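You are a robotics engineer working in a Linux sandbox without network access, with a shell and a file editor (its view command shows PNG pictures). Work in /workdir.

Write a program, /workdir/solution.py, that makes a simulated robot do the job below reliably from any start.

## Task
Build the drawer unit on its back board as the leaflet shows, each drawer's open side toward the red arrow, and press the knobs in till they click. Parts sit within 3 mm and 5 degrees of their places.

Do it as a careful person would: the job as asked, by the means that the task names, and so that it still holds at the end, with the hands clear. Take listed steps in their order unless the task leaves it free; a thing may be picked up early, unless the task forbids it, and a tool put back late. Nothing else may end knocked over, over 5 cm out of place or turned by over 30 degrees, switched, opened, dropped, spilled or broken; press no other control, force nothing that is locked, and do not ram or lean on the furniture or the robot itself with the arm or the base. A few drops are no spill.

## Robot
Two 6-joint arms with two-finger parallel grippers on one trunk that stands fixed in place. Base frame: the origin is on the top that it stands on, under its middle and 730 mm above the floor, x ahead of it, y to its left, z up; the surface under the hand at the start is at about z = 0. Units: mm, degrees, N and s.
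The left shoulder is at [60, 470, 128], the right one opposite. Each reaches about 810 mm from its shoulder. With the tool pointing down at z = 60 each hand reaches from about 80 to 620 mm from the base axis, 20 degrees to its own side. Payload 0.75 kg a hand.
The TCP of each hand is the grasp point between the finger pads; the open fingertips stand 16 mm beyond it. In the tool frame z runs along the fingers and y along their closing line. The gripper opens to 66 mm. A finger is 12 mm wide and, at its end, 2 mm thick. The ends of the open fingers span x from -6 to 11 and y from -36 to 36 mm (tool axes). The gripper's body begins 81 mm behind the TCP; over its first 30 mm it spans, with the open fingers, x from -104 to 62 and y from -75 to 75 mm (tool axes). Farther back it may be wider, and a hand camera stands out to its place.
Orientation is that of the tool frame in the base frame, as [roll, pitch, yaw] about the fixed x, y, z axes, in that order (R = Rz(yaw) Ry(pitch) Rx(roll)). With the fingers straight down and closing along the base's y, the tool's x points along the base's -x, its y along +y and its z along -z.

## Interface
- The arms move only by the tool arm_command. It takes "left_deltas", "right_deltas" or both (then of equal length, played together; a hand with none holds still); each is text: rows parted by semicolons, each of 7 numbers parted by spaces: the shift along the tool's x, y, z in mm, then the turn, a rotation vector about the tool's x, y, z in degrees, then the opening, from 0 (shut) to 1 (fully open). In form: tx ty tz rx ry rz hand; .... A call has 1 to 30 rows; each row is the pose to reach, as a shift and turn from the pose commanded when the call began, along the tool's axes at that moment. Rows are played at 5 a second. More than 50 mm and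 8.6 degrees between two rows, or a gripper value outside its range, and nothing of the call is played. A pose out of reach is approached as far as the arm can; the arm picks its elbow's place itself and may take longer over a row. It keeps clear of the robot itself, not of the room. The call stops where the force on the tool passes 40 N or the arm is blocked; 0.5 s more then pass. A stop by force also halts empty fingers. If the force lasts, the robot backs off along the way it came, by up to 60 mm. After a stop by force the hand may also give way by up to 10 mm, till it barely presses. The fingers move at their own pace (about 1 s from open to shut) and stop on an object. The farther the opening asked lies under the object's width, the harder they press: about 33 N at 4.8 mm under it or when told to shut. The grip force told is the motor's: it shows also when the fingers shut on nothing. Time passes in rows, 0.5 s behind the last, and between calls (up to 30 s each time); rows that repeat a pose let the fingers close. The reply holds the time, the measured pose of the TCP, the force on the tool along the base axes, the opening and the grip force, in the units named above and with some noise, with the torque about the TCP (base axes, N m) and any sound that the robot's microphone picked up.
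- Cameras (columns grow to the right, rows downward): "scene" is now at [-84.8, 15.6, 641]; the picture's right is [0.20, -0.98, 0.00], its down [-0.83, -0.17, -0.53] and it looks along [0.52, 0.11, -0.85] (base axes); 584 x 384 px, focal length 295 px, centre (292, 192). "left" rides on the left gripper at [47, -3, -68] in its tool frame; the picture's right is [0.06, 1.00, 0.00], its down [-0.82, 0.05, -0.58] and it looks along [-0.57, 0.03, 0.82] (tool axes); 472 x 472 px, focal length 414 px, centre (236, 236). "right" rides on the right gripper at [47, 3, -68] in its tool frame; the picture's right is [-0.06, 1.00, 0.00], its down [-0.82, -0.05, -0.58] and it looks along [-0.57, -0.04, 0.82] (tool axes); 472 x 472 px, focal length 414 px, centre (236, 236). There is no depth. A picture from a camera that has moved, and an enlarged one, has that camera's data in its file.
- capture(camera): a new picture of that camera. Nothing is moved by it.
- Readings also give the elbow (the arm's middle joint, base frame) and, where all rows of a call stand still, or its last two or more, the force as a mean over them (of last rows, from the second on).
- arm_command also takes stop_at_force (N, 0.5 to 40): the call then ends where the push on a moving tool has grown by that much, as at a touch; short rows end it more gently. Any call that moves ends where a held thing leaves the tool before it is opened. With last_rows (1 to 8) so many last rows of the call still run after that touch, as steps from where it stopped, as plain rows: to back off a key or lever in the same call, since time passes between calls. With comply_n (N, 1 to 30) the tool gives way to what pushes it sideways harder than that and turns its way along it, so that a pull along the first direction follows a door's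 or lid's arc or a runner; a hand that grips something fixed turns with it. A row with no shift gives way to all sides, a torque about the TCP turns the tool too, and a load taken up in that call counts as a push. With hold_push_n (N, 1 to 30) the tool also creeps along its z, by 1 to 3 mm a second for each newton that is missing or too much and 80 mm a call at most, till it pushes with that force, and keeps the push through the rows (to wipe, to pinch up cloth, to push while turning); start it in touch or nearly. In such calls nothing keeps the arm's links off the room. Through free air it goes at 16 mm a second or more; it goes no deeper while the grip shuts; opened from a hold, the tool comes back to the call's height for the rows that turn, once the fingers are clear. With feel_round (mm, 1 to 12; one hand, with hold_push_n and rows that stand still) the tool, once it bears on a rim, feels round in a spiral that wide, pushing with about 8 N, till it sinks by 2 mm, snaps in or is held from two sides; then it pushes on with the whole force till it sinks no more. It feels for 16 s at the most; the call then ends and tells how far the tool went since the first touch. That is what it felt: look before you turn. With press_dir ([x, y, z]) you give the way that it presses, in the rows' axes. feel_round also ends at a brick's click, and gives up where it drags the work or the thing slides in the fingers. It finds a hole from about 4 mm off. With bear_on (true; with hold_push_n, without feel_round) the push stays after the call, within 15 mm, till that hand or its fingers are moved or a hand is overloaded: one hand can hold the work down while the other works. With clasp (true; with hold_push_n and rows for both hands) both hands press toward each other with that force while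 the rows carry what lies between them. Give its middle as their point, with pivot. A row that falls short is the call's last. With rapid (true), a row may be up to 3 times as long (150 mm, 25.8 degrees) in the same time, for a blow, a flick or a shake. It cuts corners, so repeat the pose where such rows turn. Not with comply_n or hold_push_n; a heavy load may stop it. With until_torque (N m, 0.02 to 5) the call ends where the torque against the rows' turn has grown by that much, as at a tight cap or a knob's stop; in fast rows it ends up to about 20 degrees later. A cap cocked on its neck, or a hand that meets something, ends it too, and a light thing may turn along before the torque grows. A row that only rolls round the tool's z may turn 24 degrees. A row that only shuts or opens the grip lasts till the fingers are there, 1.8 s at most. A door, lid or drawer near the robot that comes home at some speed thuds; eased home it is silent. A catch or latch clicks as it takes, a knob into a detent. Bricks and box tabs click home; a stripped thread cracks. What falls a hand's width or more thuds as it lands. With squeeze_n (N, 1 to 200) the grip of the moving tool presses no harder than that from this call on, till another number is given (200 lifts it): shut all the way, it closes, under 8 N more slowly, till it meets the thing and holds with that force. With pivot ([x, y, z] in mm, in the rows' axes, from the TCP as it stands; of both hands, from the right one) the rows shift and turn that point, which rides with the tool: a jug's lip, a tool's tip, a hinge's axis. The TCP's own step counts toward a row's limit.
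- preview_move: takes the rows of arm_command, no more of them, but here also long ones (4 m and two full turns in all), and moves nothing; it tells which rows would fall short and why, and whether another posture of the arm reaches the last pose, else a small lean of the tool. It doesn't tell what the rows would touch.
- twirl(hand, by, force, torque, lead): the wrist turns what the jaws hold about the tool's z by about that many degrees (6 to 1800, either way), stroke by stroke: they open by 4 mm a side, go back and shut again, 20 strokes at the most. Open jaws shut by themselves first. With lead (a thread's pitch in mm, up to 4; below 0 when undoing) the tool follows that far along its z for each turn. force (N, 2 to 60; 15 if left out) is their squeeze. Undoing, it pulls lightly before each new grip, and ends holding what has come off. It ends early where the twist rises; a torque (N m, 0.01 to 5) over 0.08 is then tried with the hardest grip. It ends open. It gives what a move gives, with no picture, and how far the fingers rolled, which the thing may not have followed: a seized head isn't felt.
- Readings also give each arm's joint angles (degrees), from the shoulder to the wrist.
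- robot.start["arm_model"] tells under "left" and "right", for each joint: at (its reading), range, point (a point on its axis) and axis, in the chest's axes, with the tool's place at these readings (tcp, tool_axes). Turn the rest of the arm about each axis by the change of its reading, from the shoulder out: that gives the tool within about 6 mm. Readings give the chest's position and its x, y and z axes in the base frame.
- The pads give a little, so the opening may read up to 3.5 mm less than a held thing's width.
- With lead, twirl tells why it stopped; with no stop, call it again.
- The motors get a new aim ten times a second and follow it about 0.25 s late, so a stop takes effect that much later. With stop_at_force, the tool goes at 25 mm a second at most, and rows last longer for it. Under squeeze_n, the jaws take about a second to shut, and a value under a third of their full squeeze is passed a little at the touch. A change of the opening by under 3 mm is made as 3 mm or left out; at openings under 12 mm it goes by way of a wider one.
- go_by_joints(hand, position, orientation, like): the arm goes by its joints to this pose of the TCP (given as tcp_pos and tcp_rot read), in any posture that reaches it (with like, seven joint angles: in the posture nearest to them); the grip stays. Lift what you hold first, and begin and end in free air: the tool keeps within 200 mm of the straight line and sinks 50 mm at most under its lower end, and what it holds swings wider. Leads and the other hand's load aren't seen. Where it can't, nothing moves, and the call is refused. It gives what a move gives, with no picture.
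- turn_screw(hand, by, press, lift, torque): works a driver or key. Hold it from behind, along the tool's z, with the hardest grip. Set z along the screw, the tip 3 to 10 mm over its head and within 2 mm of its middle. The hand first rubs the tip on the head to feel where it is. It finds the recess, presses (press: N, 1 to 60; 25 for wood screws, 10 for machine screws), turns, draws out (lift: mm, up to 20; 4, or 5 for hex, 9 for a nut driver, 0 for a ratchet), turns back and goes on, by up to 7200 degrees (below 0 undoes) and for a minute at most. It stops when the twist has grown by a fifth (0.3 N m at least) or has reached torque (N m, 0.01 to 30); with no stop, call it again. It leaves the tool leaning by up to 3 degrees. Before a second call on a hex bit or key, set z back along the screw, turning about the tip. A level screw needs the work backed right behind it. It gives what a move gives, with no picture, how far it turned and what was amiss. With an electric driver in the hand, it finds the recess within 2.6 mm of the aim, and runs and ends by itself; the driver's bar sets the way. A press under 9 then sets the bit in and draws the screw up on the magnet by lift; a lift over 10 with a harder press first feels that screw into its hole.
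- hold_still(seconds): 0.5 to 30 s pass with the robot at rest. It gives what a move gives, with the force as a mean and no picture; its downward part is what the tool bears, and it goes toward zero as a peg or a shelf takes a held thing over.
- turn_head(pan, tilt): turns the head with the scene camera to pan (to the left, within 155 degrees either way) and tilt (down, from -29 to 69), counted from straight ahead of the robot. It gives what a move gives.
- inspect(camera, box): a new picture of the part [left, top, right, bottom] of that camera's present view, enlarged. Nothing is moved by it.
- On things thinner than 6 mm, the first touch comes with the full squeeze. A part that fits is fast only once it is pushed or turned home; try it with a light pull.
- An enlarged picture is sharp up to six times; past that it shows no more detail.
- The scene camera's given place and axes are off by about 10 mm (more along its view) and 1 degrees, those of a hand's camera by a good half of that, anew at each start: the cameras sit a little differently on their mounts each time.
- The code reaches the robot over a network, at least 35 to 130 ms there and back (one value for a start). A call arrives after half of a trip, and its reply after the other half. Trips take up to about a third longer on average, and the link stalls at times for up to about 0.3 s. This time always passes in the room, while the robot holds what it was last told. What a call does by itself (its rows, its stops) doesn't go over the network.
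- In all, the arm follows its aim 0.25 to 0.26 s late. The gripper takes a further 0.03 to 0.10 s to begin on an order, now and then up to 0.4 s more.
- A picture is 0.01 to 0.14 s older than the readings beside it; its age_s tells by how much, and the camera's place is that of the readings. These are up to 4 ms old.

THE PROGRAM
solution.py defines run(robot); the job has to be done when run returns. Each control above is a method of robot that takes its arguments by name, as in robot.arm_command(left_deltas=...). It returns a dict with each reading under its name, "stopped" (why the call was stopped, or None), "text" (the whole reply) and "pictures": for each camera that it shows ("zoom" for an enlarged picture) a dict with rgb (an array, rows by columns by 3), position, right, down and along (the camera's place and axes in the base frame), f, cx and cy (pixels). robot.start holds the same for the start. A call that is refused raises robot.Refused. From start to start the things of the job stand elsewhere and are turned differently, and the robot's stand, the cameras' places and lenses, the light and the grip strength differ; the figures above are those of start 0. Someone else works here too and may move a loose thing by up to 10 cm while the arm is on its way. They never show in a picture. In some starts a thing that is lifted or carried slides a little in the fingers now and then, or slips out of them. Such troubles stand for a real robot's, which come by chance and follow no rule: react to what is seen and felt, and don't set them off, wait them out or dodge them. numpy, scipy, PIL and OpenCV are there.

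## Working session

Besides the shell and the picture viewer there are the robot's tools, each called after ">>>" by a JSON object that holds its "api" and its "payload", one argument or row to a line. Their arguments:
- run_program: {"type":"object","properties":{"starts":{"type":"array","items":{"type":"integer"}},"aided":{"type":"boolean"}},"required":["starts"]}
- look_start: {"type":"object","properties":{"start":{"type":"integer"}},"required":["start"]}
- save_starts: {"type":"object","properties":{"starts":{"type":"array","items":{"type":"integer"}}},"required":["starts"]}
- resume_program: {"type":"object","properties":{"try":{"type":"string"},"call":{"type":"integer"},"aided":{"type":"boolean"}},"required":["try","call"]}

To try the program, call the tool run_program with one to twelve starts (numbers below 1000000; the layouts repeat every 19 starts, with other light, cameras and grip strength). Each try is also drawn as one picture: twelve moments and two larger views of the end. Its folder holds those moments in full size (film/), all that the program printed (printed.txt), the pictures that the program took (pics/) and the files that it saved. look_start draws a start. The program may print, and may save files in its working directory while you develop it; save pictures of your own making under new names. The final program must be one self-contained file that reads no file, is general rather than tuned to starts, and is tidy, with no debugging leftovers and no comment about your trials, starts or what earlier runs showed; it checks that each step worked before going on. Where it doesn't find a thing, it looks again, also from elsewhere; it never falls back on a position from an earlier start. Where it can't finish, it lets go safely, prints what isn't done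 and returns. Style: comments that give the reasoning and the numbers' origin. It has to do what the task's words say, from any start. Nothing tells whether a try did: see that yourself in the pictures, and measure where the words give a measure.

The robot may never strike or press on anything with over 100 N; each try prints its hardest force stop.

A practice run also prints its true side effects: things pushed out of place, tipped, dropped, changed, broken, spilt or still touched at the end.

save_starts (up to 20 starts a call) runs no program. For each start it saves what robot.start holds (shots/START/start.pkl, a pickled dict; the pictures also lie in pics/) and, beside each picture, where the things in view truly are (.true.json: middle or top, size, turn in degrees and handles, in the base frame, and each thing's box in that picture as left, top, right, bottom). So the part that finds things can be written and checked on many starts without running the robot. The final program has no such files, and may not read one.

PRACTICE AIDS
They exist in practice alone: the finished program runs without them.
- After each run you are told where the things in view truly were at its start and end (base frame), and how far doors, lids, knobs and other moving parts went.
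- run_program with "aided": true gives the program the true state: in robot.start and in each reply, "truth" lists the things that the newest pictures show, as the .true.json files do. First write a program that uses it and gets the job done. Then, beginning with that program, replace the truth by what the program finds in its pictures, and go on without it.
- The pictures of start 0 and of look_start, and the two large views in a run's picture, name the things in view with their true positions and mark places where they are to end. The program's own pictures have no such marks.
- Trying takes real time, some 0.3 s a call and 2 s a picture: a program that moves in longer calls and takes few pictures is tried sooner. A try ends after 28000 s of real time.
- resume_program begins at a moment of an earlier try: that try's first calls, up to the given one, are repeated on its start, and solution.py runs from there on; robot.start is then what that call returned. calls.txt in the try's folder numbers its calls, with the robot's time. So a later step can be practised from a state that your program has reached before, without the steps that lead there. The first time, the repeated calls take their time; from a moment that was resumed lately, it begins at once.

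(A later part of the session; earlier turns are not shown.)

View /workdir/runs/031_start75/film.png

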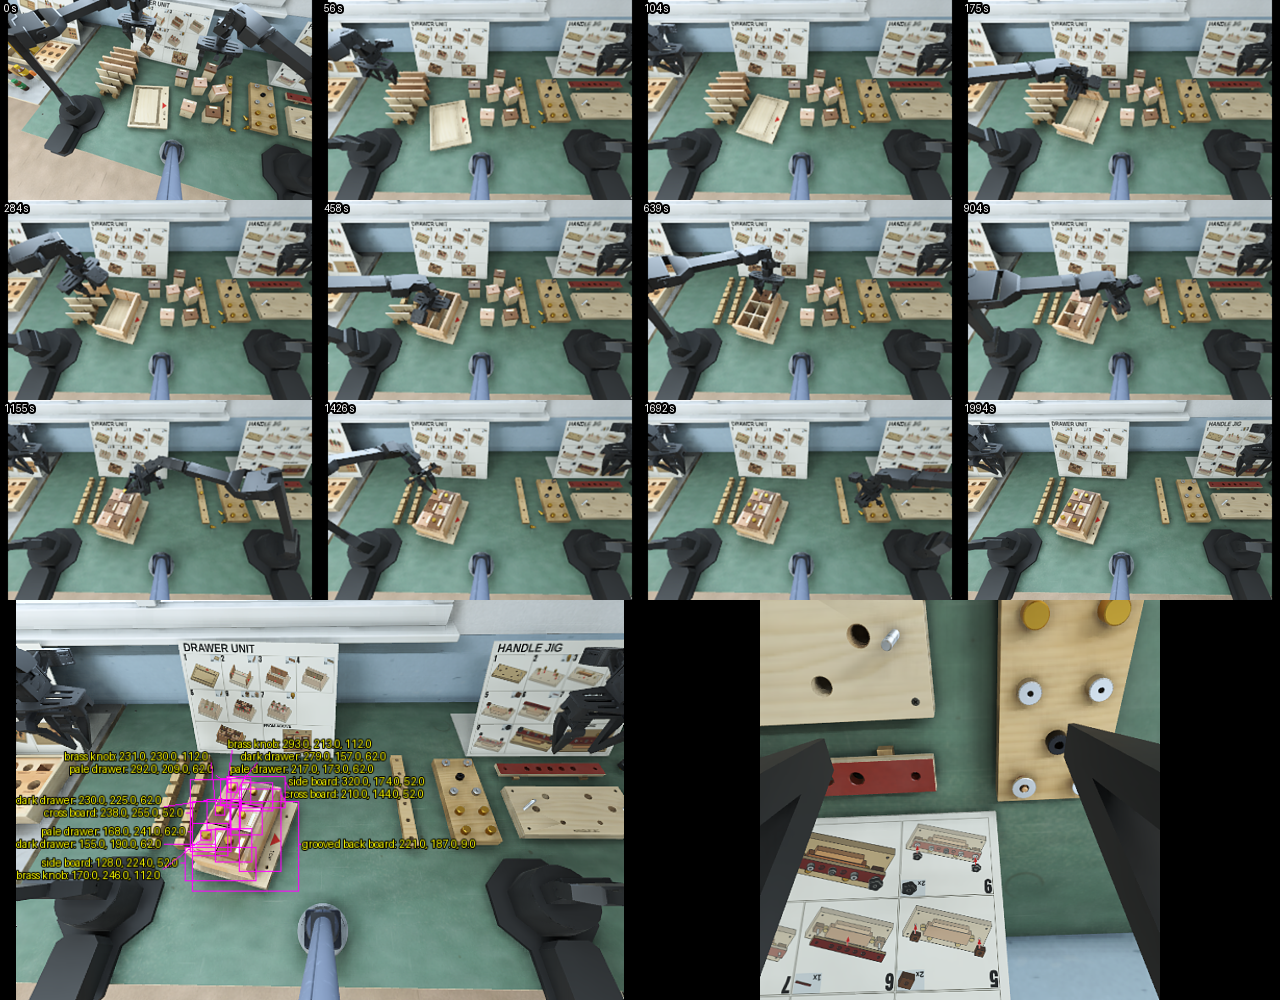

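```bash
cd /workdir && cat src/z_run.py strip.py; ls runs/031_start75/film; cat runs/031_start75/printed.txt | tail -20; grep -n "" runs/031_start75/notes.txt | tail -90
```

```text
def run(robot):
    job = Job(robot)
    try:
        job.prepare()
        while job.todo:
            job.persist(job.next_step)
        job.persist(job.finish)
        print("The drawer unit is built.")
    except job.mishaps as trouble:
        left = Counter(step.kind.name for step in job.todo)
        print("Not finished, since %s. Not put in: %s." % (trouble, ", ".join("%d x %s" % (n, name) for name, n in left.items()) or "nothing"))
        if not job.give_up():
            print("The hands could not be cleared.")
import ast,sys,glob
src=''.join(open(f).read() for f in sorted(glob.glob('/workdir/src/[a-z]_*.py')))
drop=set()
for n in ast.walk(ast.parse(src)):
    if isinstance(n,ast.Expr) and isinstance(n.value,ast.Call) and getattr(n.value.func,'id',None)=='note':
        drop|=set(range(n.lineno,n.end_lineno+1))
out=''.join(l for i,l in enumerate(src.splitlines(True),1) if i not in drop)
assert 'note(' not in out
open(sys.argv[1],'w').write(out)
00_0s.png
01_56s.png
02_104s.png
03_175s.png
04_284s.png
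05_458s.png
06_639s.png
07_904s.png
08_1155s.png
09_1426s.png
10_1692s.png
11_1994s.png
ALL DONE
real 5030 sim 1992 calls 989
1432:  measure ['knob'] [34] [92] [ 0.   -0.   -0.   -0.    0.   -0.    0.16  0.3   0.61 -0.19 -1.82 -0.27] -24
1433:  measure ['knob'] [69] [82] [ 0.    0.    0.    0.    0.    0.    2.65 -0.03 -4.7  -0.01 -1.98 -0.02] 12
1434:  measure ['knob'] [82] [84] [-0.   -0.   -0.    0.   -0.    0.   -0.45 -0.07  2.78 -0.17  8.82 -0.23] 25
1435:  held [ 3.83 -0.11 -3.   -0.17  0.93 -0.2 ]
1436:  set down True False [-1.37  0.44  0.15  0.05 -0.   -0.11]
1437:plan knob None 16.86 ('left', array([134.09,  -6.81,   9.  ]), 15, 18, False) t 1890.30 call 940
1438:  measure ['knob'] [1] [144] [-0.02 -0.11 -0.01  0.02 -0.   -0.   -0.   -1.84 -0.36  1.63 -0.01] -70
1439:  measure ['knob'] [1] [144] [-0.02 -0.11 -0.01  0.02 -0.   -0.   -0.   -1.85 -0.35  1.65 -0.01] -70
1440:  measure ['knob'] [1] [137] [ 0.11  0.03  0.1  -0.01  0.02  0.01  0.05 -0.    2.26  0.   -0.1 ] -77
1441:  measure ['knob'] [1] [146] [ 0.01 -0.08  0.01  0.01  0.   -0.    0.   -1.4  -0.01  0.31  0.  ] -82
1442:  measure ['knob'] [0] [143] [0. 0. 0. 0. 0. 0. 0. 0. 0. 0. 0.] -79
1443:  measure ['knob'] [0] [145] [ 0. -0.  0.  0.  0.  0.  0.  0.  0.  0.  0.] -81
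1444:  measure ['knob'] [0] [150] [ 0.04  0.08  0.06 -0.01  0.01 -0.    0.04  1.4   0.92 -2.09  0.33] -73
1445:  measure ['knob'] [2] [145] [ 0.23  0.05  0.23 -0.01  0.03  0.01  0.13  0.94  4.54 -0.71  0.19] -71
1446:  measure ['knob'] [1] [145] [ 0.04  0.09  0.07 -0.02 -0.01  0.01  0.05  1.56  0.74  2.27 -1.3 ] -83
1447:  measure ['knob'] [0] [132] [0. 0. 0. 0. 0. 0. 0. 0. 0. 0. 0.] -77
1448:  measure ['knob'] [2] [132] [ 0.   -0.    0.    0.    0.    0.    0.   -0.    0.01 -0.   -0.  ] -71
1449:  measure ['knob'] [5] [123] [ 0.09  0.01  0.08 -0.01  0.01  0.01  0.04  0.15  1.68  0.91  0.14] -67
1450:  shifted [-10   5 -10] 0.01 -70 0.04 -77
1451:  measure ['knob'] [1] [149] [-0.02 -0.01 -0.02  0.   -0.   -0.   -0.01 -0.22 -0.37  0.01 -0.  ] -72
1452:  measure ['knob'] [0] [144] [ 0. -0.  0.  0.  0.  0.  0.  0.  0.  0.  0.] -70
1453:  measure ['knob'] [0] [132] [0. 0. 0. 0. 0. 0. 0. 0. 0. 0. 0.] -72
1454:  measure ['knob'] [0] [135] [0. 0. 0. 0. 0. 0. 0. 0. 0. 0. 0.] -78
1455:  measure ['knob'] [14] [153] [ 0.1   0.03  0.16 -0.01  0.01  0.01  0.12  0.6   2.09  2.62  0.28] -77
1456:  measure ['knob'] [2] [137] [ 0.09  0.01  0.09 -0.    0.01  0.    0.06  0.57  1.68 -0.27  0.06] -76
1457:  shifted [-10   9 -10] 0.01 -70 0.00 -80
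1458:  measure ['knob'] [0] [137] [-0. -0.  0.  0.  0.  0.  0.  0.  0.  0.  0.] -68
1459:  measure ['knob'] [1] [134] [-0.03 -0.   -0.02  0.   -0.    0.   -0.01 -0.04 -0.57 -0.14  0.06] -65
1460:  measure ['knob'] [5] [142] [ 0.04 -0.05  0.05  0.01  0.01 -0.    0.03 -0.62  1.   -0.33  0.34] -79
1461:  measure ['knob'] [3] [130] [ 0.06 -0.16  0.11  0.03  0.01 -0.    0.08 -2.48  1.91  1.28 -0.57] -72
1462:  measure ['knob'] [7] [137] [ 0.21 -0.08  0.24  0.02  0.04 -0.02  0.15 -1.07  4.31 -3.22 -0.06] -74
1463:  measure ['knob'] [0] [141] [0. 0. 0. 0. 0. 0. 0. 0. 0. 0. 0.] -81
1464:  shifted [  2 -10   9] 0.01 -70 0.01 -74
1465:TROUBLE a knob isn't where it was t 1902.20 call 943 
1466:again unit 0.85 [-0.    0.    0.    0.    0.    0.01]
1467:drawers []
1468:brass [[214.0, -72.0], [349.0, 240.0], [333.0, 179.0], [281.0, 264.0], [213.0, -72.0], [209.0, -261.0], [319.0, -262.0], [429.0, -263.0], [134.0, -7.0], [244.0, -7.0], [24.0, -7.0], [134.0, 103.0], [134.0, -117.0]]
1469:  knob [225.22 -85.06   9.08] [-0.53  0.85 -0.01] 0.82
1470:plan knob None 31.66 ('left', array([225.22, -85.06,   9.08]), 15, 18, False) t 1918.40 call 951
1471:  measure ['knob'] [66] [141] [ 0.08 -0.04 -0.69  0.01  0.05 -0.01 -0.7  -0.66 -0.66 -2.92  1.49] -12
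1472:  measure ['knob'] [61] [138] [ 0.13 -0.04 -0.98  0.01  0.07 -0.02 -1.   -0.64 -0.6  -7.13  1.98] -17
1473:  measure ['knob'] [122] [136] [ 0.13  0.   -0.75  0.01  0.06  0.   -0.77 -0.01 -0.02 -0.36  1.28] 31
1474:  measure ['knob'] [92] [142] [ 0.07 -0.09 -0.44  0.02  0.04 -0.03 -0.45 -1.59  0.23 -9.57  1.34] 2
1475:  measure ['knob'] [59] [137] [ 0.17  0.11 -0.97 -0.02  0.08  0.02 -1.    1.82  0.39  4.51  1.84] -18
1476:  measure ['knob'] [68] [134] [-0.05  0.13 -0.17 -0.04  0.04  0.04 -0.15  2.45 -0.8  12.71  3.81] -13
1477:  at grip [-2.11 -0.7  -0.19 -0.2  -0.14  0.05]
1478:  width 16.60
1479:  measure ['knob'] [147] [164] [ 0.    0.    0.   -0.    0.   -0.   -0.75 -0.07  0.26  0.02  0.58 -0.07] 40
1480:  measure ['knob'] [147] [165] [-0.    0.    0.    0.    0.    0.   -0.75 -0.07  0.27  0.01  0.58 -0.07] 39
1481:  measure ['knob'] [147] [165] [-0.    0.    0.   -0.    0.   -0.    0.17 -0.07  0.21  0.02  3.55 -0.07] 39
1482:  measure ['knob'] [146] [163] [-0.   -0.    0.   -0.   -0.   -0.    2.84 -0.06 -4.29  0.03  0.65 -0.09] 34
1483:  measure ['knob'] [149] [165] [-0.    0.    0.   -0.   -0.   -0.   -0.87 -0.08  4.87  0.    9.43 -0.06] 36
1484:  measure ['knob'] [148] [163] [ -0.    -0.     0.    -0.    -0.    -0.    -0.76  -0.07   0.29   0.01 -11.31  -0.07] 39
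1485:  held [ 1.25 -0.06  0.47  0.02  0.71 -0.07]
1486:insert knob [(6, 0)] t 1944.20
1487:  measure ['unit', 'wall', 'wall', 'knob'] [  54 1274    0  140    0  127  150   46] [  56 1466    0  151    0  137  166   52] [ 0.97 -1.52 -0.69 -0.12  0.16  0.18 -0.02  0.07 -0.04 -0.04 -0.01  0.02 -0.1  -0.13 -0.01 -0.19  0.02] 199
1488:  measure ['unit', 'wall', 'wall', 'knob'] [  53 1274    0  140    0  127  151   48] [  55 1467    0  151    0  137  168   52] [ 0.99 -1.5  -0.6  -0.13  0.13  0.19 -0.02  0.07 -0.03 -0.04 -0.01  0.02 -0.11 -0.14 -0.01 -0.26  0.03] 199
1489:  held [ 1.32 -0.11  0.31 -0.01  0.45  0.03]
1490:  approach [-0.86  0.36 40.01]
1491:  measure ['unit', 'wall', 'wall', 'knob'] [ 146 1234    3  139    0  127  153   47] [ 167 1418    3  153    0  138  160   55] [-0.24 -0.31  0.06  0.28  0.37  0.15  0.02  0.01  0.01 -0.    0.   -0.12 -0.09  0.29 -0.    0.36  0.01] 220
1492:  measure ['unit', 'wall', 'wall', 'knob'] [ 144 1252    2  138    0  127  156   48] [ 168 1428    2  151    0  138  163   55] [-0.28 -0.46  0.16  0.06  0.35  0.05 -0.    0.01  0.    0.02 -0.01 -0.1  -0.08  0.23  0.01  0.3  -0.04] 221
1493:  held [ 1.17 -0.08  0.56  0.01  0.76 -0.04]
1494:  approach [ 1.12 -3.42  4.29]
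1495:  measure ['unit', 'wall', 'wall', 'knob'] [ 141 1254    7  141    0  129  152   44] [ 176 1430    7  152    0  138  166   50] [-0.04  0.05 -0.25 -0.04  0.04  0.04 -0.01 -0.01 -0.01  0.   -0.    0.08 -0.08 -0.17  0.01 -0.18 -0.04] 214
1496:  measure ['unit', 'wall', 'wall', 'knob'] [ 142 1248    8  139    0  129  152   46] [ 178 1423    8  152    0  138  167   52] [ 0.02  0.08 -0.43  0.06  0.03  0.02  0.01 -0.    0.    0.    0.01  0.02 -0.08 -0.05  0.01 -0.06 -0.05] 214
1497:  held [ 1.2  -0.07  0.51  0.01  0.7  -0.05]
1498:  approach [ 0.75 -2.77  3.27]
1499:  measure ['unit', 'wall', 'wall', 'knob'] [ 185 1225   12  140    0  126  157   48] [ 214 1417   12  152    0  138  164   56] [ 0.18  0.14  0.11  0.2  -0.03  0.04  0.02 -0.01  0.01 -0.03  0.02 -0.01 -0.12  0.03 -0.01  0.04  0.04] 228
1500:  measure ['unit', 'wall', 'wall', 'knob'] [ 186 1228   12  139    0  126  157   47] [ 214 1416   12  151    0  138  164   55] [ 0.18  0.15  0.11  0.21 -0.03  0.04  0.03 -0.01  0.   -0.03  0.02 -0.02 -0.12  0.04 -0.02  0.03  0.04] 230
1501:  held [ 1.18 -0.12  0.55 -0.01  0.73  0.04]
1502:  approach [-0.51 -2.48  2.72]
1503:  measure ['unit', 'wall', 'wall', 'knob'] [ 148 1227    9  143    0  126  150   40] [ 182 1415    9  152    0  138  157   50] [-0.21  0.18 -0.2  -0.02  0.06 -0.   -0.    0.01 -0.   -0.   -0.   -0.03 -0.1   0.05 -0.   -0.01  0.01] 217
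1504:  measure ['unit', 'wall', 'wall', 'knob'] [ 150 1229    9  142    0  126  151   40] [ 184 1416    9  151    0  138  157   50] [-0.21  0.17 -0.19 -0.03  0.06 -0.01 -0.    0.01 -0.    0.   -0.   -0.03 -0.09  0.04  0.01 -0.01 -0.02] 218
1505:  held [ 1.15 -0.09  0.59  0.    0.72 -0.02]
1506:  approach [-0.49 -1.84  3.45]
1507:  played [ 1.21  0.14  0.56 -0.12 -0.1   0.2 ] [ 4.3 -0.4 10.3]
1508:  lean [-0.35] [143] [150]
1509:  lean [0.65] [126] [138]
1510:  measure ['unit', 'wall', 'wall', 'knob'] [  81 1231    2  147    0  126   69   38] [ 129 1405    3  154    0  135   73   43] [ 0.09 -0.27  0.23  0.08 -0.14  0.11 -0.02  0.08 -0.01  0.05 -0.02 -0.31 -0.08  0.2   0.01  1.11 -0.04] 166
1511:  measure ['unit', 'wall', 'wall', 'knob'] [ 131 1242    7  150    0  125   76   41] [ 167 1407    9  156    0  134   82   46] [ 0.27 -0.61 -0.34  0.4   0.07 -0.01 -0.04  0.09  0.    0.07 -0.03 -0.71  0.06  0.81  0.06  1.07 -0.27] 180
1512:  held [ 0.27  0.08  1.47  0.07  1.79 -0.27]
1513:  off [-0.83 -0.48  1.49  0.34 -1.07 -0.15]
1514:  pressed [0, 0, -10] [ 0.1   1.79 -2.33] [ 1.2  3.6 18.2] True
1515:  measure ['unit', 'wall', 'wall', 'knob'] [ 290 1252   44  150    0  123   93   52] [ 393 1451   54  156    0  135  102   54] [ 0.57  0.34 -0.08 -0.12 -0.15 -0.07  0.05  0.08  0.01 -0.04  0.04 -0.54 -0.61  0.17 -0.06 -0.39  0.01] 213
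1516:  measure ['unit', 'wall', 'wall', 'knob'] [ 240 1259   49  146    0  122   88   49] [ 373 1450   55  155    0  134  100   54] [ 1.32  0.19 -0.47 -0.09 -1.32  0.37  0.05  0.09  0.02 -0.06  0.03 -1.06 -0.58  0.54 -0.3   0.2  -0.01] 182
1517:  seat True [-0.54 -0.61  0.17 -0.06 -0.39  0.01] True
1518:checkpoint s18 after call 985 t 1980.70
1519:again unit 0.85 [-0.02 -0.04  0.    0.    0.    0.04]
1520:  lean [-0.3] [147] [155]
1521:  lean [0.66] [129] [139]
```

```bash
cd /workdir && grep -n "" runs/031_start75/notes.txt | sed -n '1290,1437p' | grep -v "measure \[" | cut -c1-220
```

```text
1290:  lean [0.44] [127] [141]
1293:  held [ 4.41  0.04 -0.82 -0.02 -0.23 -0.02]
1294:  off [-0.48  1.13  1.34 -0.34 -0.58  0.06]
1295:  pressed [0, 0, -10] [ 2.5   0.34 -2.42] [ 6.2 -1.5 17.3] False
1296:  pressed [0, 0, -14] [ 2.28  0.13 -2.91] [ 3.5  1.7 23.6] True
1299:  seat True [-0.77  0.47 -0.49  0.01  0.4   0.01] True
1300:checkpoint s17 after call 845 t 1662.60
1301:plan knob None 61.58 ('right', array([ 243.42, -303.06,    8.96]), 0, 9, array([203.74, -41.5 ,   9.  ])) t 1662.60 call 845
1304:  at grip [ 2.08  1.1  -0.75 -0.11  0.33 -0.06]
1305:  width 6.90
1312:  held [-1.87 -0.06  0.94 -0.   -0.13  0.01]
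1319:  held [-1.87 -0.02  0.8  -0.   -0.27  0.11]
1320:  set down True False [ 0.31  0.18 -1.83 -0.2  -0.09  0.27]
1321:plan knob None 4.02 ('left', array([202.25, -42.57,   9.  ]), 45, 18, False) t 1716.80 call 859
1324:  at grip [-0.93 -1.4   1.17  0.09  0.02  0.03]
1325:  width 16.60
1332:  held [ 2.19 -0.04 -2.42 -0.03  0.33 -0.03]
1333:insert knob [(11, 3), (11, 3), (16, 3), (38, 3)] t 1743.90
1336:  held [ 2.22 -0.04 -2.55  0.05  0.43  0.05]
1337:  approach [-0.59 -0.09 40.17]
1340:  held [ 2.   -0.03 -2.27  0.02  0.9   0.02]
1341:  approach [-3.34  1.72  4.21]
1344:  held [ 1.89  0.01 -2.15 -0.08  1.52 -0.08]
1345:  approach [-3.22  0.06  3.12]
1348:  held [ 2.07 -0.01 -2.34  0.04  0.52  0.04]
1349:  approach [-2.81  0.06  2.98]
1352:  held [ 2.12 -0.01 -2.41 -0.03  0.39 -0.03]
1353:  approach [-2.06 -0.9   5.07]
1354:  played [-1.68 -2.34  4.19 -0.59  0.41  0.02] [ 2.7  0.1 15.6]
1355:  lean [-0.28] [140] [154]
1356:  lean [0.58] [127] [138]
1359:  held [ 4.54 -0.21 -4.51 -0.37 -5.58 -0.4 ]
1360:  off [-1.54 -0.68  6.52  0.07 -5.49 -0.08]
1361:  FAULT 0 0.80
1368:  held [ 4.38 -0.12 -4.22 -0.1  -5.11 -0.11]
1369:insert knob [] t 1788.50
1370:TROUBLE the knob can't be brought to its place t 1788.50 call 893 
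1371:again unit 0.86 [ 0.01 -0.03  0.    0.    0.    0.05]
1372:drawers []
1373:insert knob [] t 1798.40
1374:TROUBLE the knob can't be brought to its place t 1798.40 call 897 
1375:again unit 0.86 [ 0. -0.  0.  0.  0.  0.]
1376:drawers []
1383:  held [ 4.73 -0.13 -4.7  -0.22 -6.01 -0.24]
1384:  set down True False [-1.48 -0.21 -1.33 -0.01  0.07 -0.18]
1385:plan knob None 4.10 ('left', array([132.49,  -6.98,   9.  ]), 40, 18, False) t 1817.20 call 905
1388:  at grip [-1.08  0.16  0.24 -0.09 -0.01  0.16]
1389:  width 16.60
1396:  held [ 2.47 -0.04 -1.24  0.04  0.83  0.05]
1397:insert knob [(10, 3), (10, 3), (25, 3)] t 1827.10
1400:  held [ 2.42 -0.02 -1.2  -0.08  0.72 -0.09]
1401:  approach [-0.21  0.97 40.79]
1404:  held [ 2.48 -0.03 -1.29 -0.06  0.57 -0.07]
1405:  approach [-1.28  0.85  6.2 ]
1408:  held [ 2.46 -0.02 -1.27 -0.03  0.66 -0.04]
1409:  approach [-0.97  0.24  6.09]
1410:  played [-0.38 -0.39  5.48 -0.54  0.26 -0.01] [ 6.   0.1 19.1]
1411:  lean [-0.24] [145] [156]
1412:  lean [0.6] [110] [123]
1415:  held [ 3.4  -0.11 -2.49 -0.32  1.32 -0.37]
1416:  off [-2.44  0.79  7.72 -0.03  1.03 -0.13]
1417:  FAULT 0 0.80
1424:  held [ 3.83 -0.13 -2.99 -0.22  0.96 -0.26]
1425:insert knob [] t 1864.00
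1426:TROUBLE the knob can't be brought to its place t 1864.00 call 930 
1427:again unit 0.85 [ 0.04 -0.01  0.    0.    0.    0.01]
1428:drawers []
1435:  held [ 3.83 -0.11 -3.   -0.17  0.93 -0.2 ]
1436:  set down True False [-1.37  0.44  0.15  0.05 -0.   -0.11]
1437:plan knob None 16.86 ('left', array([134.09,  -6.81,   9.  ]), 15, 18, False) t 1890.30 call 940
```

```bash
cd /workdir && cat src/i_plan.py src/g_kinds.py
```

```text
# ---------------------------------------------------------------- choosing the arm, the grip and the way
Way = namedtuple("Way", "cost arm thing T grip spot", defaults=[None] * 5)      # T: the thing's pose that the grip is for


# Where the wrist is, in the unit's frame, as the side boards, the cross boards and the short dividers enter.
WORK_WRISTS = np.array([[s * x, t * y, z] for x, y, z in ((SIDE_X, 0, 270), (0, CROSS_Y, 350), (DIVIDER_X, 26, 350))
                        for s in (1, -1) for t in (1, -1)])
BETWEEN_FINGERS = region([PAD[0]], np.linspace(-0.5, 0.5, 9), (TIP - 1, 0))     # y in parts of the opening


def cheapest(ways):
    return min(ways, key=lambda way: way[0])


def drawn_back(tool, by=48.0):
    return tool @ shift(z=-by)


class Planner(Bench):
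    def __init__(self, robot):
        super().__init__(robot)
        self.mistrust = Counter()           # extra costs for the grips that have gone wrong

    def effort(self, arm, tools, opening, least_room=1.0):
        """How awkward the worst of some tool poses is: near the arm's limits, or near things. Infinite if one is impossible."""
        if not all(arm.in_range(tool) for tool in tools):
            return np.inf
        worst = 0.0
        for tool in tools:
            q = arm.reach(tool)
            awkward = np.inf if q is None else arm.awkwardness(q, tool)
            room = -np.inf if awkward == np.inf else self.room(arm, q, opening)
            if room < least_room:
                return np.inf
            worst = max(worst, awkward + 4 * max(0, 5 - room))
        return worst

    def lifted(self, arm, shape, T, grip):
        """The tool pose that holds a thing over T, clear of all on the table; leant toward the arm if its reach needs it."""
        top = max(thing.corners[:, 2].max() for thing in self.things if thing.name not in ("pole", "leaflet"))
        axis = unit(np.cross(UP, arm.shoulder - T[:3, 3]))
        for tilt in range(0, 26, 5):
            leant = pose(T[:3, 3], (turn(*axis * tilt) @ T)[:3, :3])
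            tool = shift(z=max(0.0, top + 26 - apply(leant, shape.corners())[:, 2].min())) @ leant @ grip
            if arm.stretch(tool) < FULL_STRETCH - 20 and (lean(tool) > 150 or arm.reach(shift(z=15) @ tool) is not None):
                break
        return tool

    def pick_effort(self, arm, kind, T, grip):
        """The effort to take a thing up at T, or to set it down there."""
        tool = T @ grip.aim
        effort = self.effort(arm, [tool, drawn_back(tool)], grip.opening, -0.5 if grip.cock else 1)     # the boxes are generous
        if effort == np.inf:
            return effort
        middle = apply(T, kind.shape.corners()).mean(0)
        others = [thing for thing in self.things if np.linalg.norm(thing.corners.mean(0) - middle) > 3]
        if clearance(apply(tool, BETWEEN_FINGERS * [1, grip.opening, 1]), others) < 1:
            return np.inf
        return max(effort, self.effort(arm, [self.lifted(arm, kind.shape, tool @ inv(grip.T), grip.T)], grip.width))

    def put_ways(self, arm, step, grip):
        """The effort, place, leading corner and height of letting go of each way to put in a part that is held so."""
        kind, ways = step.kind, [(np.inf, None, None, None)]
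        for place in step.places:
            target, end = self.unit.T @ place, (np.inf, None)
            for drop in kind.drops:
                last, cost = shift(z=drop) @ target @ grip.T, 0.7 * (drop - kind.drops[0])
                if cost < end[0]:
                    end = cheapest([end, (cost + self.effort(arm, [last, drawn_back(last)], grip.width + 8), drop)])
            for corner in kind.corners[:1 if kind is KNOBS else 4] if end[0] < np.inf else ():
                poses = [kind.step(target, corner, *row)[0] for phase in kind.entry for row in phase]
                if all(arm.in_range(T @ grip.T) for T in poses):
                    tools = [poses[0] @ grip.T, self.lifted(arm, kind.shape, poses[0], grip.T), shift(z=kind.rim) @ target @ grip.T]
                    # The end that is farther from the fingers leads best: it gives way and so doesn't wedge.
                    cost = 2 * (np.sign(corner[0]) * grip.T[0, 3] > 15)
                    # A drawer is drawn against a divider rather than against a side board, which would lean.
                    cost += 10 * (kind is DRAWERS and abs(apply(place, corner)[0]) > 2 * DIVIDER_X)
                    ways.append((end[0] + cost + self.effort(arm, tools, grip.width), place, corner, end[1]))
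        return sorted(ways, key=lambda way: way[0])

    def best_grip(self, arm, kind, T, onward, limit=np.inf, grips=None):
        """The cheapest way to take up a part at T, if any costs under the limit; onward(k) is the effort of the rest."""
        best, poses = Way(limit), kind.alike(T)
        for k, grip in enumerate(grips or kind.grips):
            cost = grip.cost + self.mistrust[arm.side, id(grip)]
            for each in poses:
                if cost < best.cost and lean(each @ grip.aim) > 95:
                    pick = cost + self.pick_effort(arm, kind, each, grip)
                    if pick < best.cost:
                        best = cheapest([best, Way(pick + onward(k), arm, None, each, grip)])
        return best

    def strain(self, T):
        """By how many mm the left wrist, upright over the places of a unit at T, is beyond its easy range."""
        arm = self.left
        wrists = apply(inv(arm.base) @ T, WORK_WRISTS) - arm.points[1]
        inward = np.radians(WAIST_LIMIT - 5 + arm.offsets[0])
        return max(0.0, -(wrists[:, :2] @ [np.sin(inward), np.cos(inward)]).min(), np.linalg.norm(wrists, axis=1).max() - 565)

    def better_place(self):
        """The way to draw the back board to where the left arm, which alone reaches the rack, can work all over it."""
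        T, others, cloud = self.unit.T, self.besides(self.unit), BACK_BOARD.cloud()
        room = min(20, clearance(apply(T, cloud), others) - 1)
        # A move that the task would not even call out of place, under 5 cm and 30 degrees, is preferred.
        moves = sorted((self.strain(slid(T, x, y, yaw)) + 0.15 * np.hypot(x, y) + 0.3 * abs(yaw) + 30 * (np.hypot(x, y) > 45), x, y, yaw)
                       for x in range(-120, 121, 10) for y in range(-120, 121, 10) for yaw in range(-24, 25, 8))
        for cost, *move in moves:
            if cost > self.strain(T) - 12:
                return Way(np.inf)
            if all(clearance(apply(slid(T, *np.multiply(move, part)), cloud), others) > min(room, 20 * part) for part in (1, 0.75, 0.5, 0.25)):
                spot, best = slid(T, *move), Way(np.inf)
                for arm, grip in ((arm, grip) for grip in BACK_GRIPS for arm in self.arms):
                    # The board follows best where it is drawn from in front, as a cart is.
                    cost = grip.cost - 10 * unit(spot[:2, 3] - T[:2, 3]) @ unit((T @ grip.T)[:2, 3] - T[:2, 3])
                    for self.unit.T in (T, spot) if cost < best.cost else ():
                        tool = self.unit.T @ grip.T
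                        cost += self.effort(arm, [tool, drawn_back(tool)], grip.opening)
                    self.unit.T = T
                    best = cheapest([best, Way(cost, arm, self.unit, T, grip, spot)])
                if best.arm:
                    return best
        return Way(np.inf)

    def spots(self, kind, rest, thing=None):
        """Ways to set a thing down on a free part of the table, those that both arms reach best first."""
        radius = np.ptp(apply(rest, kind.shape.corners()), axis=0)[:2].max() / 2 + 14
        disc = np.array([[r * np.cos(a), r * np.sin(a), 8] for a in np.arange(12) * np.pi / 6 for r in (radius, radius / 2)])
        spots = [np.array([x, y, 0]) for x in range(110, 480, 35) for y in range(-245, 260, 35)]
        # Within 230 mm of the base, a point midway between the arms needs their waists turned in too far.
        spots.sort(key=lambda spot: max(np.linalg.norm(spot - arm.shoulder) for arm in self.arms) + max(0, 230 - spot[0]) / 3)
        others = self.besides(thing)
        return [flat(*spot[:2], yaw) @ rest for spot in spots if clearance(spot + disc, others) > 15 for yaw in range(0, 360, 30)]

    def slots(self, kind):
        """The ways to put a board back in the rack."""
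        rack = self.named("rack")[0].T
        slots = [rack @ place @ shift(x) @ turn(z=yaw) for (_, board), place in zip(RACK_ORDER, RACK_PLACES) for yaw in (0, 180)
                 for x in (0, 46 - kind.half[0], kind.half[0] - 46) if board.corners()[:, 1].max() == kind.half[1]]
        return [slot for slot in slots if clearance(apply(slot, kind.shape.cloud()), self.besides(*self.named("rack"))) > 12]

    def free_spot(self, arm, kind, grip):
        """The effort and the pose to set down a thing that is held so."""
        best, grip = (np.inf, None), grip._replace(opening=min(grip.opening, grip.width + 12), cock=0)
        if not kind.rests:
            return cheapest([best] + [(self.pick_effort(arm, kind, slot, grip), slot) for slot in self.slots(kind) if lean(grip.T) > 85])
        for cost, rest in zip([0] + [60] * len(kind.rests), kind.rests):
            for count, spot in enumerate(self.spots(kind, rest) if lean(rest @ grip.T) > 115 and cost < best[0] else ()):
                if best[0] < cost + count / 12:         # the longer the search, the less it asks
                    break
                effort = cost + self.pick_effort(arm, kind, spot, grip)
                # It is laid on its side only where a hand can stand it up next.
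                if effort < best[0] and (not cost or any(self.best_grip(each, kind, spot, lambda k: 0, 70).arm for each in self.arms)):
                    best = effort, spot
        return best

    def bare_spot(self, arm, kind, grip):
        """Where a thing that is held too far askew for its proper rests can still be lowered onto the table."""
        rests = [turn(y=tilt) @ DOWN @ inv(grip.T) for tilt in (0, 25, -25, 50, -50)]
        boxes = [apply(rest, kind.shape.corners()) for rest in rests]
        for rest, box in sorted(zip(rests, boxes), key=lambda each: np.ptp(each[1][:, 2])):
            for spot in self.spots(kind, shift(*-box.mean(0)[:2], -box[:, 2].min()) @ rest)[:300]:
                if self.pick_effort(arm, kind, spot, grip) < 25:
                    return spot
        return None

    def way_out(self, knob):
        """The way to slide a knob that no grip fits 25 mm into the open; the jaws shut round it whichever way it lies."""
        head, best = apply(knob.T, [0, 0, 18]), Way(np.inf)
        self.things.remove(knob)
        out = max((apply(turn(z=yaw), [25, 0, 0]) for yaw in range(0, 360, 15)),
                  key=lambda out: min(clearance(head + [part * out], self.things, 60) + 20 * (1 - part) for part in (0.5, 1)))
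        for yaw, tilt, aside in product(range(0, 360, 15), (0, 15, -15, 30, -30), (0, 3, -3)):
            frame = flat(*head[:2], yaw, head[2] - 5)
            across = apply(inv(frame) @ knob.T, KNOB.samples[:, :3])[:, 1]
            tool = frame @ shift(aside, (across.min() + across.max()) / 2) @ turn(y=tilt) @ DOWN @ shift(*-PAD)
            # Taken square to its axis or along it, it is least likely to turn or to spring out.
            cost = 0.1 * abs(tilt) + abs(aside) + 20 * abs(np.prod(knob.T[:2, 2] @ frame[:2, :2]))
            grip = Grip(cost, inv(knob.T) @ tool, np.ptp(across), np.ptp(across) + 9)
            for arm in self.arms if cost < best.cost else ():
                effort = self.effort(arm, [tool, drawn_back(tool), shift(*out) @ tool], grip.opening, least_room=0)
                best = cheapest([best, Way(cost + effort, arm, knob, knob.T, grip, shift(*out) @ knob.T)])
        self.things.append(knob)
        return best

    def rescue(self, kind, thing):
        """The way to set a fallen thing on a free spot, which may be where it lies now."""
        @lru_cache(maxsize=None)
        def spot(arm, k):
            self.things.remove(thing)
            found = self.free_spot(arm, kind, kind.rescues[k])
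            self.things.append(thing)
            return found

        way = cheapest([self.best_grip(arm, kind, thing.T, lambda k: spot(arm, k)[0], grips=kind.rescues) for arm in self.arms])
        if way.arm:
            k = [grip is way.grip for grip in kind.rescues].index(True)
            way = way._replace(cost=way.cost + 100, thing=thing, spot=spot(way.arm, k)[1])
        return way

    def plan(self, step, things):
        """The cheapest way to bring one of the things to a step's place. With a spot, it is first set down there."""
        kind = step.kind

        @lru_cache(maxsize=None)
        def put(arm, k):
            return self.put_ways(arm, step, kind.grips[k])[0][0]

        def straight(T, limit):
            best = Way(limit)
            for arm in self.arms:
                best = cheapest([best, self.best_grip(arm, kind, T, lambda k: put(arm, k), best.cost)])
            return best

        # A fallen drawer's way round is sure only once it stands again.
        best, fallen = Way(np.inf), [thing for thing in things if thing.fallen]
        things = [thing for thing in things if not (thing.fallen and kind is DRAWERS)]
        for thing in things:
            best = cheapest([best, straight(thing.T, best.cost)._replace(thing=thing)])
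        # Setting a thing down on the way is worth it only where the straight way is very awkward.
        detour = 35
        if kind in (DRAWERS, KNOBS) and best.cost > detour:
            firsts = [self.best_grip(arm, kind, thing.T, lambda k: 0)._replace(thing=thing) for thing in things for arm in self.arms]
            for first in sorted(firsts, key=lambda way: way.cost):
                for count, spot in enumerate(self.spots(kind, kind.rests[0], first.thing) if detour + first.cost < best.cost else ()):
                    if best.cost < detour + first.cost + count / 12:        # the longer the search, the less it asks
                        break
                    later = straight(spot, best.cost - detour - first.cost)
                    if later.arm:
                        way = self.best_grip(first.arm, kind, first.thing.T, lambda k: detour + later.cost
                                             + self.pick_effort(first.arm, kind, spot, kind.grips[k]), best.cost)
                        best = cheapest([best, way._replace(thing=first.thing, spot=spot)])
                if best.spot is not None:
                    break
        return best if best.arm else cheapest([best] + [self.rescue(kind, thing) for thing in fallen])

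    def choose(self):
        """The way to do one of the steps of the kind that is due; that step becomes the first on the list."""
        kind, best, chosen = self.todo[0].kind, Way(np.inf), 0
        for k, step in enumerate(self.todo):
            if step.kind is kind and best.cost > 70:
                way = self.plan(step, [thing for thing in self.named(kind.name) if thing.colour == step.colour])
                if way.cost < best.cost:
                    best, chosen = way, k
        self.todo.insert(0, self.todo.pop(chosen))
        return best


# ---------------------------------------------------------------- how each kind of part is held and put in
class Grip(namedtuple("Grip", "cost T width opening cock", defaults=[0])):
    """T: the tool in the frame of the held part. cock: by how much the fingers stand askew to its faces before they shut."""

    @property
    def aim(self):
        return self.T @ shift(z=TIP / 2) @ turn(x=self.cock) @ shift(z=-TIP / 2) if self.cock else self.T


def grips(point, depth, width, gap, tilts, flips=(0, 180), cost=0.0, lean_cost=0.4):
    """Grips across a part's y, the fingertips `depth` beyond a point and open by `gap` on each side.

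    Leaning the hand lengthens the arm's reach, but takes room: each degree off the first tilt has a cost.
    """
    return [Grip(cost + lean_cost * abs(tilt - tilts[0]),
                 shift(*point) @ turn(y=tilt) @ turn(z=flip) @ DOWN @ shift(*[0, 0, depth] - PAD),
                 width, min(width + 2 * gap, FULL_OPENING)) for tilt in tilts for flip in flips]


TILTS = (0, 10, -10, 20, -20, 30, -30, 40, -40)


def board_grips(thickness, top, depth, offsets):
    return [grip for x in offsets
            for grip in grips((x, 0, top - depth), 0, thickness, 7, TILTS, cost=0.3 * (abs(x) - abs(offsets[0])))]


def board_rescues(half, top):
    """Grips for a board that has fallen: at its middle or a corner, deep or shallow, with the jaws wide or narrow.

    The hand is too broad to lie parallel to a board that lies on the rails. Its jaws are set round the edge askew
    instead, and turn the board as they shut.
    """
    sides = [(x, tilt) for x in (0, half[0] - 22) for tilt in (-20, 0, 20, 40, 55)] + [(half[0] - 22, 70)]
    return [Grip(cost + 0.6 * abs(cock) + 0.15 * abs(tilt) + 0.05 * x, grip.T, grip.width, grip.opening + 0.4 * abs(cock), cock)
            for (x, tilt), s, (depth, gap, cost), cock
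            in product(sides, (1, -1), ((24, 7, 0), (13, 7, 12), (13, 3, 22)), (0, 12, -12, 24, -24, 35, -35, 44, -44)) if x or s > 0
            for grip in grips((s * x, 0, top - depth), 0, 2 * half[1], gap, (s * tilt,))]


# A drawer is held by its front: across its height, deep and with the jaws wide or, in a tight spot, less deep and narrow;
# else across its width.
DRAWER_TILTS = TILTS + (50, -50, 60, -60)
DRAWER_GRIPS = [grip._replace(T=turn(z=yaw) @ grip.T)
                for yaw, width, depth, gap, cost in ((0, 51, 18, 7.5, 0), (0, 51, 13, 7.5, 6), (0, 51, 13, 4, 12), (90, 61, 13, 2.5, 20))
                for grip in grips((0, 0, FRONT_TOP - depth), 0, width, gap, DRAWER_TILTS, cost=cost)]
# One that has fallen may have to be laid elsewhere first: by its middle out of a tight spot, by its back if that is up.
# Across its open side only the upper wall bears, so there the pads stay near that wall.
DRAWER_RESCUES = [grip._replace(T=turn(z=yaw) @ grip.T)
                  for yaw, width, z, depth, tilts in ((90, 57, 45, 0, (90, -90, 70, -70)), (0, 47, 45, -18, (90, -90)),
                                                      (90, 57, 18, 0, (135, -135, 150, -150)))
                  for grip in grips((0, 0, z), depth, width, 4.5, tilts, cost=60, lean_cost=0)]
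DRAWER_RESTS = [np.eye(4)] + [shift(z=depth) @ turn(x=90) @ turn(z=yaw) @ shift(z=-44) for yaw, depth in ((0, 24.5), (180, 24.5), (90, 29.5), (-90, 29.5))]

# A knob that is held at 45 degrees to its axis can be taken lying and put in standing; the hand's camera is then on
# the side of the head, since the other side of the hand is too bulky to go near the table. The grips across it serve
# mainly to fetch a knob from a tight spot: by the head, by the peg, or end to end. The last are for one on its head.
KNOB_GRIPS = grips((0, 0, 20), 4.5, 18, 6, (45, 40, 50, 30, 15), (0,))
for gap, cost in ((6, 8), (3, 12)):
    KNOB_GRIPS += grips((0, 0, 20), 5, 18, gap, (90, 75, 105), cost=cost, lean_cost=0.1) \
        + grips((0, 0, 0), 5, 9, gap + 1, (90,), cost=cost + 10) + grips((0, 0, 13), 5, KNOB_TOP, gap, (90,), (90, -90), cost + 6)
KNOB_GRIPS += grips((0, 0, 18), 4, 18, 6, (135, 150, 120), cost=25)


class Kind:
    """A kind of part that goes straight down into a slot, cell or hole with half a millimetre of play.

    The arm is good to about 1 mm only. So the part is leant until one lower corner leads, that corner is dipped
    well inside the opening and drawn against its walls, and the part is righted about it while the walls guide it.
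    An entry is a list of phases, with a fresh look after each, and a phase is a list of rows. A row is: that corner's
    shift along and across the part (from its place, outward) and its height over the rim; the roll and pitch; how far
    the other end trails across; the push along, across and up in N; where the push acts (1 at the corner, -1 at the
    other end); and the rows of time that the step takes.

    rim, pauses, drops: the heights over its seat at which the part enters, at which it is looked at on its way
    down, and from which it may be left to slide home where the fingers have no room to follow.
    """

    def __init__(self, name, shape, half, rim, entry, grips, pauses=(), drops=(0,), sides=(1, -1), rests=(), rescues=()):
        self.name, self.shape, self.half, self.rim, self.entry = name, shape, half, rim, entry
        self.pauses, self.drops, self.top = pauses, drops, shape.corners()[:, 2].max()
        self.corners = [np.array([i * half[0], j * half[1], 0]) for i in (1, -1) for j in sides]
        self.rests = rests              # how it is set down on the table, the proper way first; a board goes in the rack
        self.grips = sorted(grips, key=lambda grip: grip.cost)
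        self.rescues = sorted(grips + list(rescues) if rests else board_rescues(half, self.top), key=lambda grip: grip.cost)

    def step(self, target, corner, along, across, up, roll=0, pitch=0, trail=0, push=(0, 0, 0), where=0, rows=1):
        """The part's pose for an entry row, with the push, its point and the rows."""
        i, j = np.sign(corner[:2])
        T = target @ shift(*(corner + [i * along, j * across, self.rim + up])) \
            @ turn(z=i * j * np.degrees(trail / (2 * self.half[0]))) @ turn(y=i * pitch) @ turn(x=-j * roll) @ shift(*-corner)
        return T, target[:3, :3] @ (np.array(push) * [i, j, 1]), apply(T, corner * [where, 1, 1]), rows

    def level(self, height, push=(0, 0, -1), rows=1):
        """The row that holds the part straight over its seat."""
        return 0, 0, height - self.rim, 0, 0, 0, push, 0, rows

    def height(self, offset):
        """How high the part's highest lower corner is, from its pose as seen from its seat."""
        return max(apply(offset, [corner, -corner])[:, 2].max() for corner in self.corners)

    def fault(self, phase, offset, corner):
        """0 if a phase of the entry has worked; else by how much to shift it along, outward, at the next try."""
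        along, across, up = (apply(offset, corner) - corner) * [*np.sign(corner[:2]), 1] - [0, 0, self.rim]
        if phase < len(self.entry) - 1:
            # The corner has stayed on top of the wall, or has gone down beside the notch and on past it.
            return 1.3 if along < -2.7 or up < -1.2 and across > 2.2 else -1.3 * (up > -1.2)
        return 0.8 * (self.height(offset) > self.rim - min(4, 0.3 * self.rim))        # the other end has stayed on top

    def alike(self, T):
        """The poses that look the same as T. A lying knob may be gripped aslant, to keep one finger off a wall."""
        if self.shape in (SIDE_BOARD, CROSS_BOARD):
            return [T, T @ shift(z=self.top) @ turn(y=180)]
        if self.shape is not KNOB:
            return [T]
        if abs(T[2, 2]) > 0.9:
            return [T @ turn(z=spin) for spin in range(0, 360, 30)]
        upward = T @ turn(z=np.degrees(np.arctan2(T[2, 1], T[2, 0])))
        return [upward @ turn(z=spin) for spin in (0, 20, -20)]


# Rolled by 12 degrees, a 12 mm board wedges 3.6 mm deep in its groove, with both lower edges under the rim.
GROOVE_ENTRY = [[(-5, -4.5, 4, 12, 4, 0, (0, 0, 0), 1, 3),
                 (-5, -4, -2.5, 12, 4, 0, (0, 0, -1), 1, 3),
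                 (-4, 0, -3.5, 10, 4, 0, (0, 1.2, -2), 1, 3),
                 (-3, 0, -4.5, 0, 4, 0, (0, 1.2, -2), 1, 5),
                 (0, 0, -4.5, 0, 3.5, 0, (1, 1.2, -2), 1, 3),
                 (0, 0, -6, 0, 0, 0, (1, 0.8, -2), 1, 5),
                 (0, 0, -8, 0, 0, 0, (0.3, 0, -4), 0, 3),
                 (0, 0, -8, 0, 0, 0, (0, 0, -4), 0, 2)]]


def slot_entry(half, rim):
    """Back into the rack, whose slots are open at the ends; `rim` is the one that the rows count from."""
    return [[(0, -aside * half, SLOT_DEPTH + up - rim, roll, 0, 0, push, 0, rows) for aside, up, roll, push, rows in phase] for phase in
            (((0.8, 4, 12, (0, 0, 0), 2), (0.8, -2.5, 12, (0, 0, 0), 4), (0, -3.5, 10, (0, 1.2, -1), 4),
              (0, -4.5, 0, (0, 1.2, -1.5), 6), (0, -6, 0, (0, -0.6, -1.5), 3)),
             ((0, -SLOT_DEPTH, 0, (0, 0, -1), 6), (0, -SLOT_DEPTH, 0, (0, 0, -1), 2)))]


def notch_entry(half, roll, pitch, out, push):
    """Into two notches, one end after the other; between them the leading end goes `out` and presses by `push`.

    The first touch swivels a long board between the pads, so it is looked at again before the other end goes down.
    """
    # Where it is pushed outward, the corner starts farther in, and is rolled less so as to slide freely in its notch.
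    aside, inset, eased, deep = 0.75 * half + 0.3, 1.4 + 0.7 * push, roll - 3 * push, 2.7 + push
    # The corner is dipped without a push, since in free air a newton moves the soft arm by 3 to 4 mm.
    return [[(-inset, -aside, 3, roll, pitch, 0, (0, 0, 0), 1, 2),
             (-inset, -aside, -3, roll, pitch, 0, (0, 0, 0), 1, 4),
             (-1.4, -aside / 2, -deep, roll, pitch, 0, (0.3 * push, 0.2, -0.7), 1, 2),
             (push - 1.4, 0, -deep, eased, pitch, 0, (push, 1, -1), 1, 3)],
            [(out, 0, -deep, eased, pitch * 0.6, aside * 0.7, (push, 0.7, -0.7), 1, 3),
             (out, 0, -2.7, eased, 0.3, aside * 0.7, (push, 0.7, -1), 0.3, 3),
             (out, 0, -2.7, eased, -0.2, 0, (push, 1.3, -1.5), -0.3, 3),
             (out, 0, -4, 0, 0, 0, (push, 1, -1.5), 0, 6)]
            + [(out / 2, 0, -6, 0, 0, 0, (push, side, -1), -0.4, 3) for side in (-1, 1)]
            + [(0, 0, -9, 0, 0, 0, (0, 0, -0.5), 0, 3)]]


# Leant by 10 degrees both ways, a drawer's other corners stay 3 mm over the rim while the first is drawn to the walls.
CELL_ENTRY = [[(-3, -3, 4, 10, 9, 0, (0, 0, 0), 1, 3),
               (-3, -3, -5.5, 10, 9, 0, (0, 0, 0), 1, 3),
               (0, 0, -5.5, 10, 9, 0, (0.9, 0.9, 0), 1, 4),
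               (0, 0, -5.5, 9, 8, 0, (0.9, 0.9, 0), 1, 2),
               (0, 0, -6.5, 0, 0, 0, (0.8, 0.8, -0.5), 1, 7),
               (0.5, 0.5, -11, 0, 0, 0, (0, 0, -0.5), 0, 3)]]

# A hole is countersunk, so a peg finds it by itself from 2 mm off; it is drawn round a small circle to find it from more.
HOLE_ENTRY = [[(0, 0, 2, 0, 0, 0, (0, 0, 0), 0, 3), (0, 0, -3, 0, 0, 0, (0, 0, -1), 0, 3)]
              + [(0, 0, -4, 0, 0, 0, (x, y, -2), 0, 1) for x, y in ((1, 0), (0, 1), (-1, 0), (0, -1), (1, 0))]
              + [(0, 0, -6, 0, 0, 0, (0, 0, -3), 0, 4)]]

# A side board leans outward at a touch, so what goes between the two is shifted by a third of a notch's depth;
# the cross boards stand fast. These lead with their inner edge, since a push outward would tip a side board.
SIDES = Kind("side board", SIDE_BOARD, (71, 6), GROOVE_DEPTH, GROOVE_ENTRY, board_grips(12, 83, 32, (0, 14, -14, 28, -28, 42, -42)))
CROSSES = Kind("cross board", CROSS_BOARD, (96.5, 6), 83, notch_entry(6, 12, 3.5, 1.2, 0),
               board_grips(12, 83, 32, (0, 20, -20)), (45, 25), (0, 5), sides=(1,))
LONGS = Kind("long divider", LONG_DIVIDER, (96.5, 3), WALL_TOP, notch_entry(3, 15, 3.5, 1.2, 0),
             board_grips(6, 75, 32, (0,)), (40, 20), (0, 8, 16))
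# A short divider's slot meets the long one's 37 mm over its seat. It is held over that slot, since a push beside it
# tips the whole frame, and so has to be let go before the fingers come down on the long divider.
SHORTS = Kind("short divider", SHORT_DIVIDER, (54.5, 3), WALL_TOP, notch_entry(3, 15, 5, 0, 0.9),
              board_grips(6, 75, 24, (0,)), (41, 32.5), (27, 31))
# A drawer is let go while the fingers are still clear of its neighbours' fronts, and slides down by itself.
DRAWERS = Kind("drawer", DRAWER, (28.5, 23.5), WALL_TOP, CELL_ENTRY, DRAWER_GRIPS, drops=(6, 12, 18, 24),
               rests=DRAWER_RESTS, rescues=DRAWER_RESCUES)
KNOBS = Kind("knob", KNOB, (3, 3), PEG, HOLE_ENTRY, KNOB_GRIPS, drops=(0, 3), sides=(1,), rests=[LYING])
KINDS = {kind.name: kind for kind in (SIDES, CROSSES, LONGS, SHORTS, DRAWERS, KNOBS)}

# The back board is drawn over the table by a strip between a groove and its edge, with one finger in the groove.
BACK_GRIPS = [grip._replace(T=turn(z=yaw) @ grip.T)
              for yaw, inner, outer, aside in ((0, 63.25, 105, 60), (180, 63.25, 80, 60), (90, 105.25, 115, 30), (-90, 105.25, 115, 30))
              for x in (0, aside, -aside)
              for grip in grips((x, (inner + outer) / 2, -5), 0, outer - inner, 3.5, TILTS[:7], cost=0.1 * abs(x))]

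# The leaflet's steps 2 to 7. Each place comes with all the ways round in which a part may take it.
Step = namedtuple("Step", "kind places colour", defaults=[None])
CELLS = [("dark" if (column + row) % 2 == 0 else "pale", shift(64 * (column - 1), 27 - 54 * row))
         for row in (0, 1) for column in (0, 1, 2)]
STEPS = [Step(SIDES, [flat(s * SIDE_X, 0, 90 * s, -GROOVE_DEPTH)]) for s in (1, -1)] \
    + [Step(CROSSES, [flat(0, s * CROSS_Y, 90 + 90 * s, -GROOVE_DEPTH)]) for s in (1, -1)] \
    + [Step(LONGS, [flat(0, 0, yaw) for yaw in (0, 180)])] \
    + [Step(SHORTS, [flat(s * DIVIDER_X, 0, yaw) for yaw in (90, -90)]) for s in (1, -1)] \
    + [Step(DRAWERS, [cell], colour) for colour, cell in CELLS] \
    + [Step(KNOBS, KNOBS.alike(cell @ shift(0, HOLE_Y, FRONT_TOP - PEG))) for _, cell in CELLS]
```

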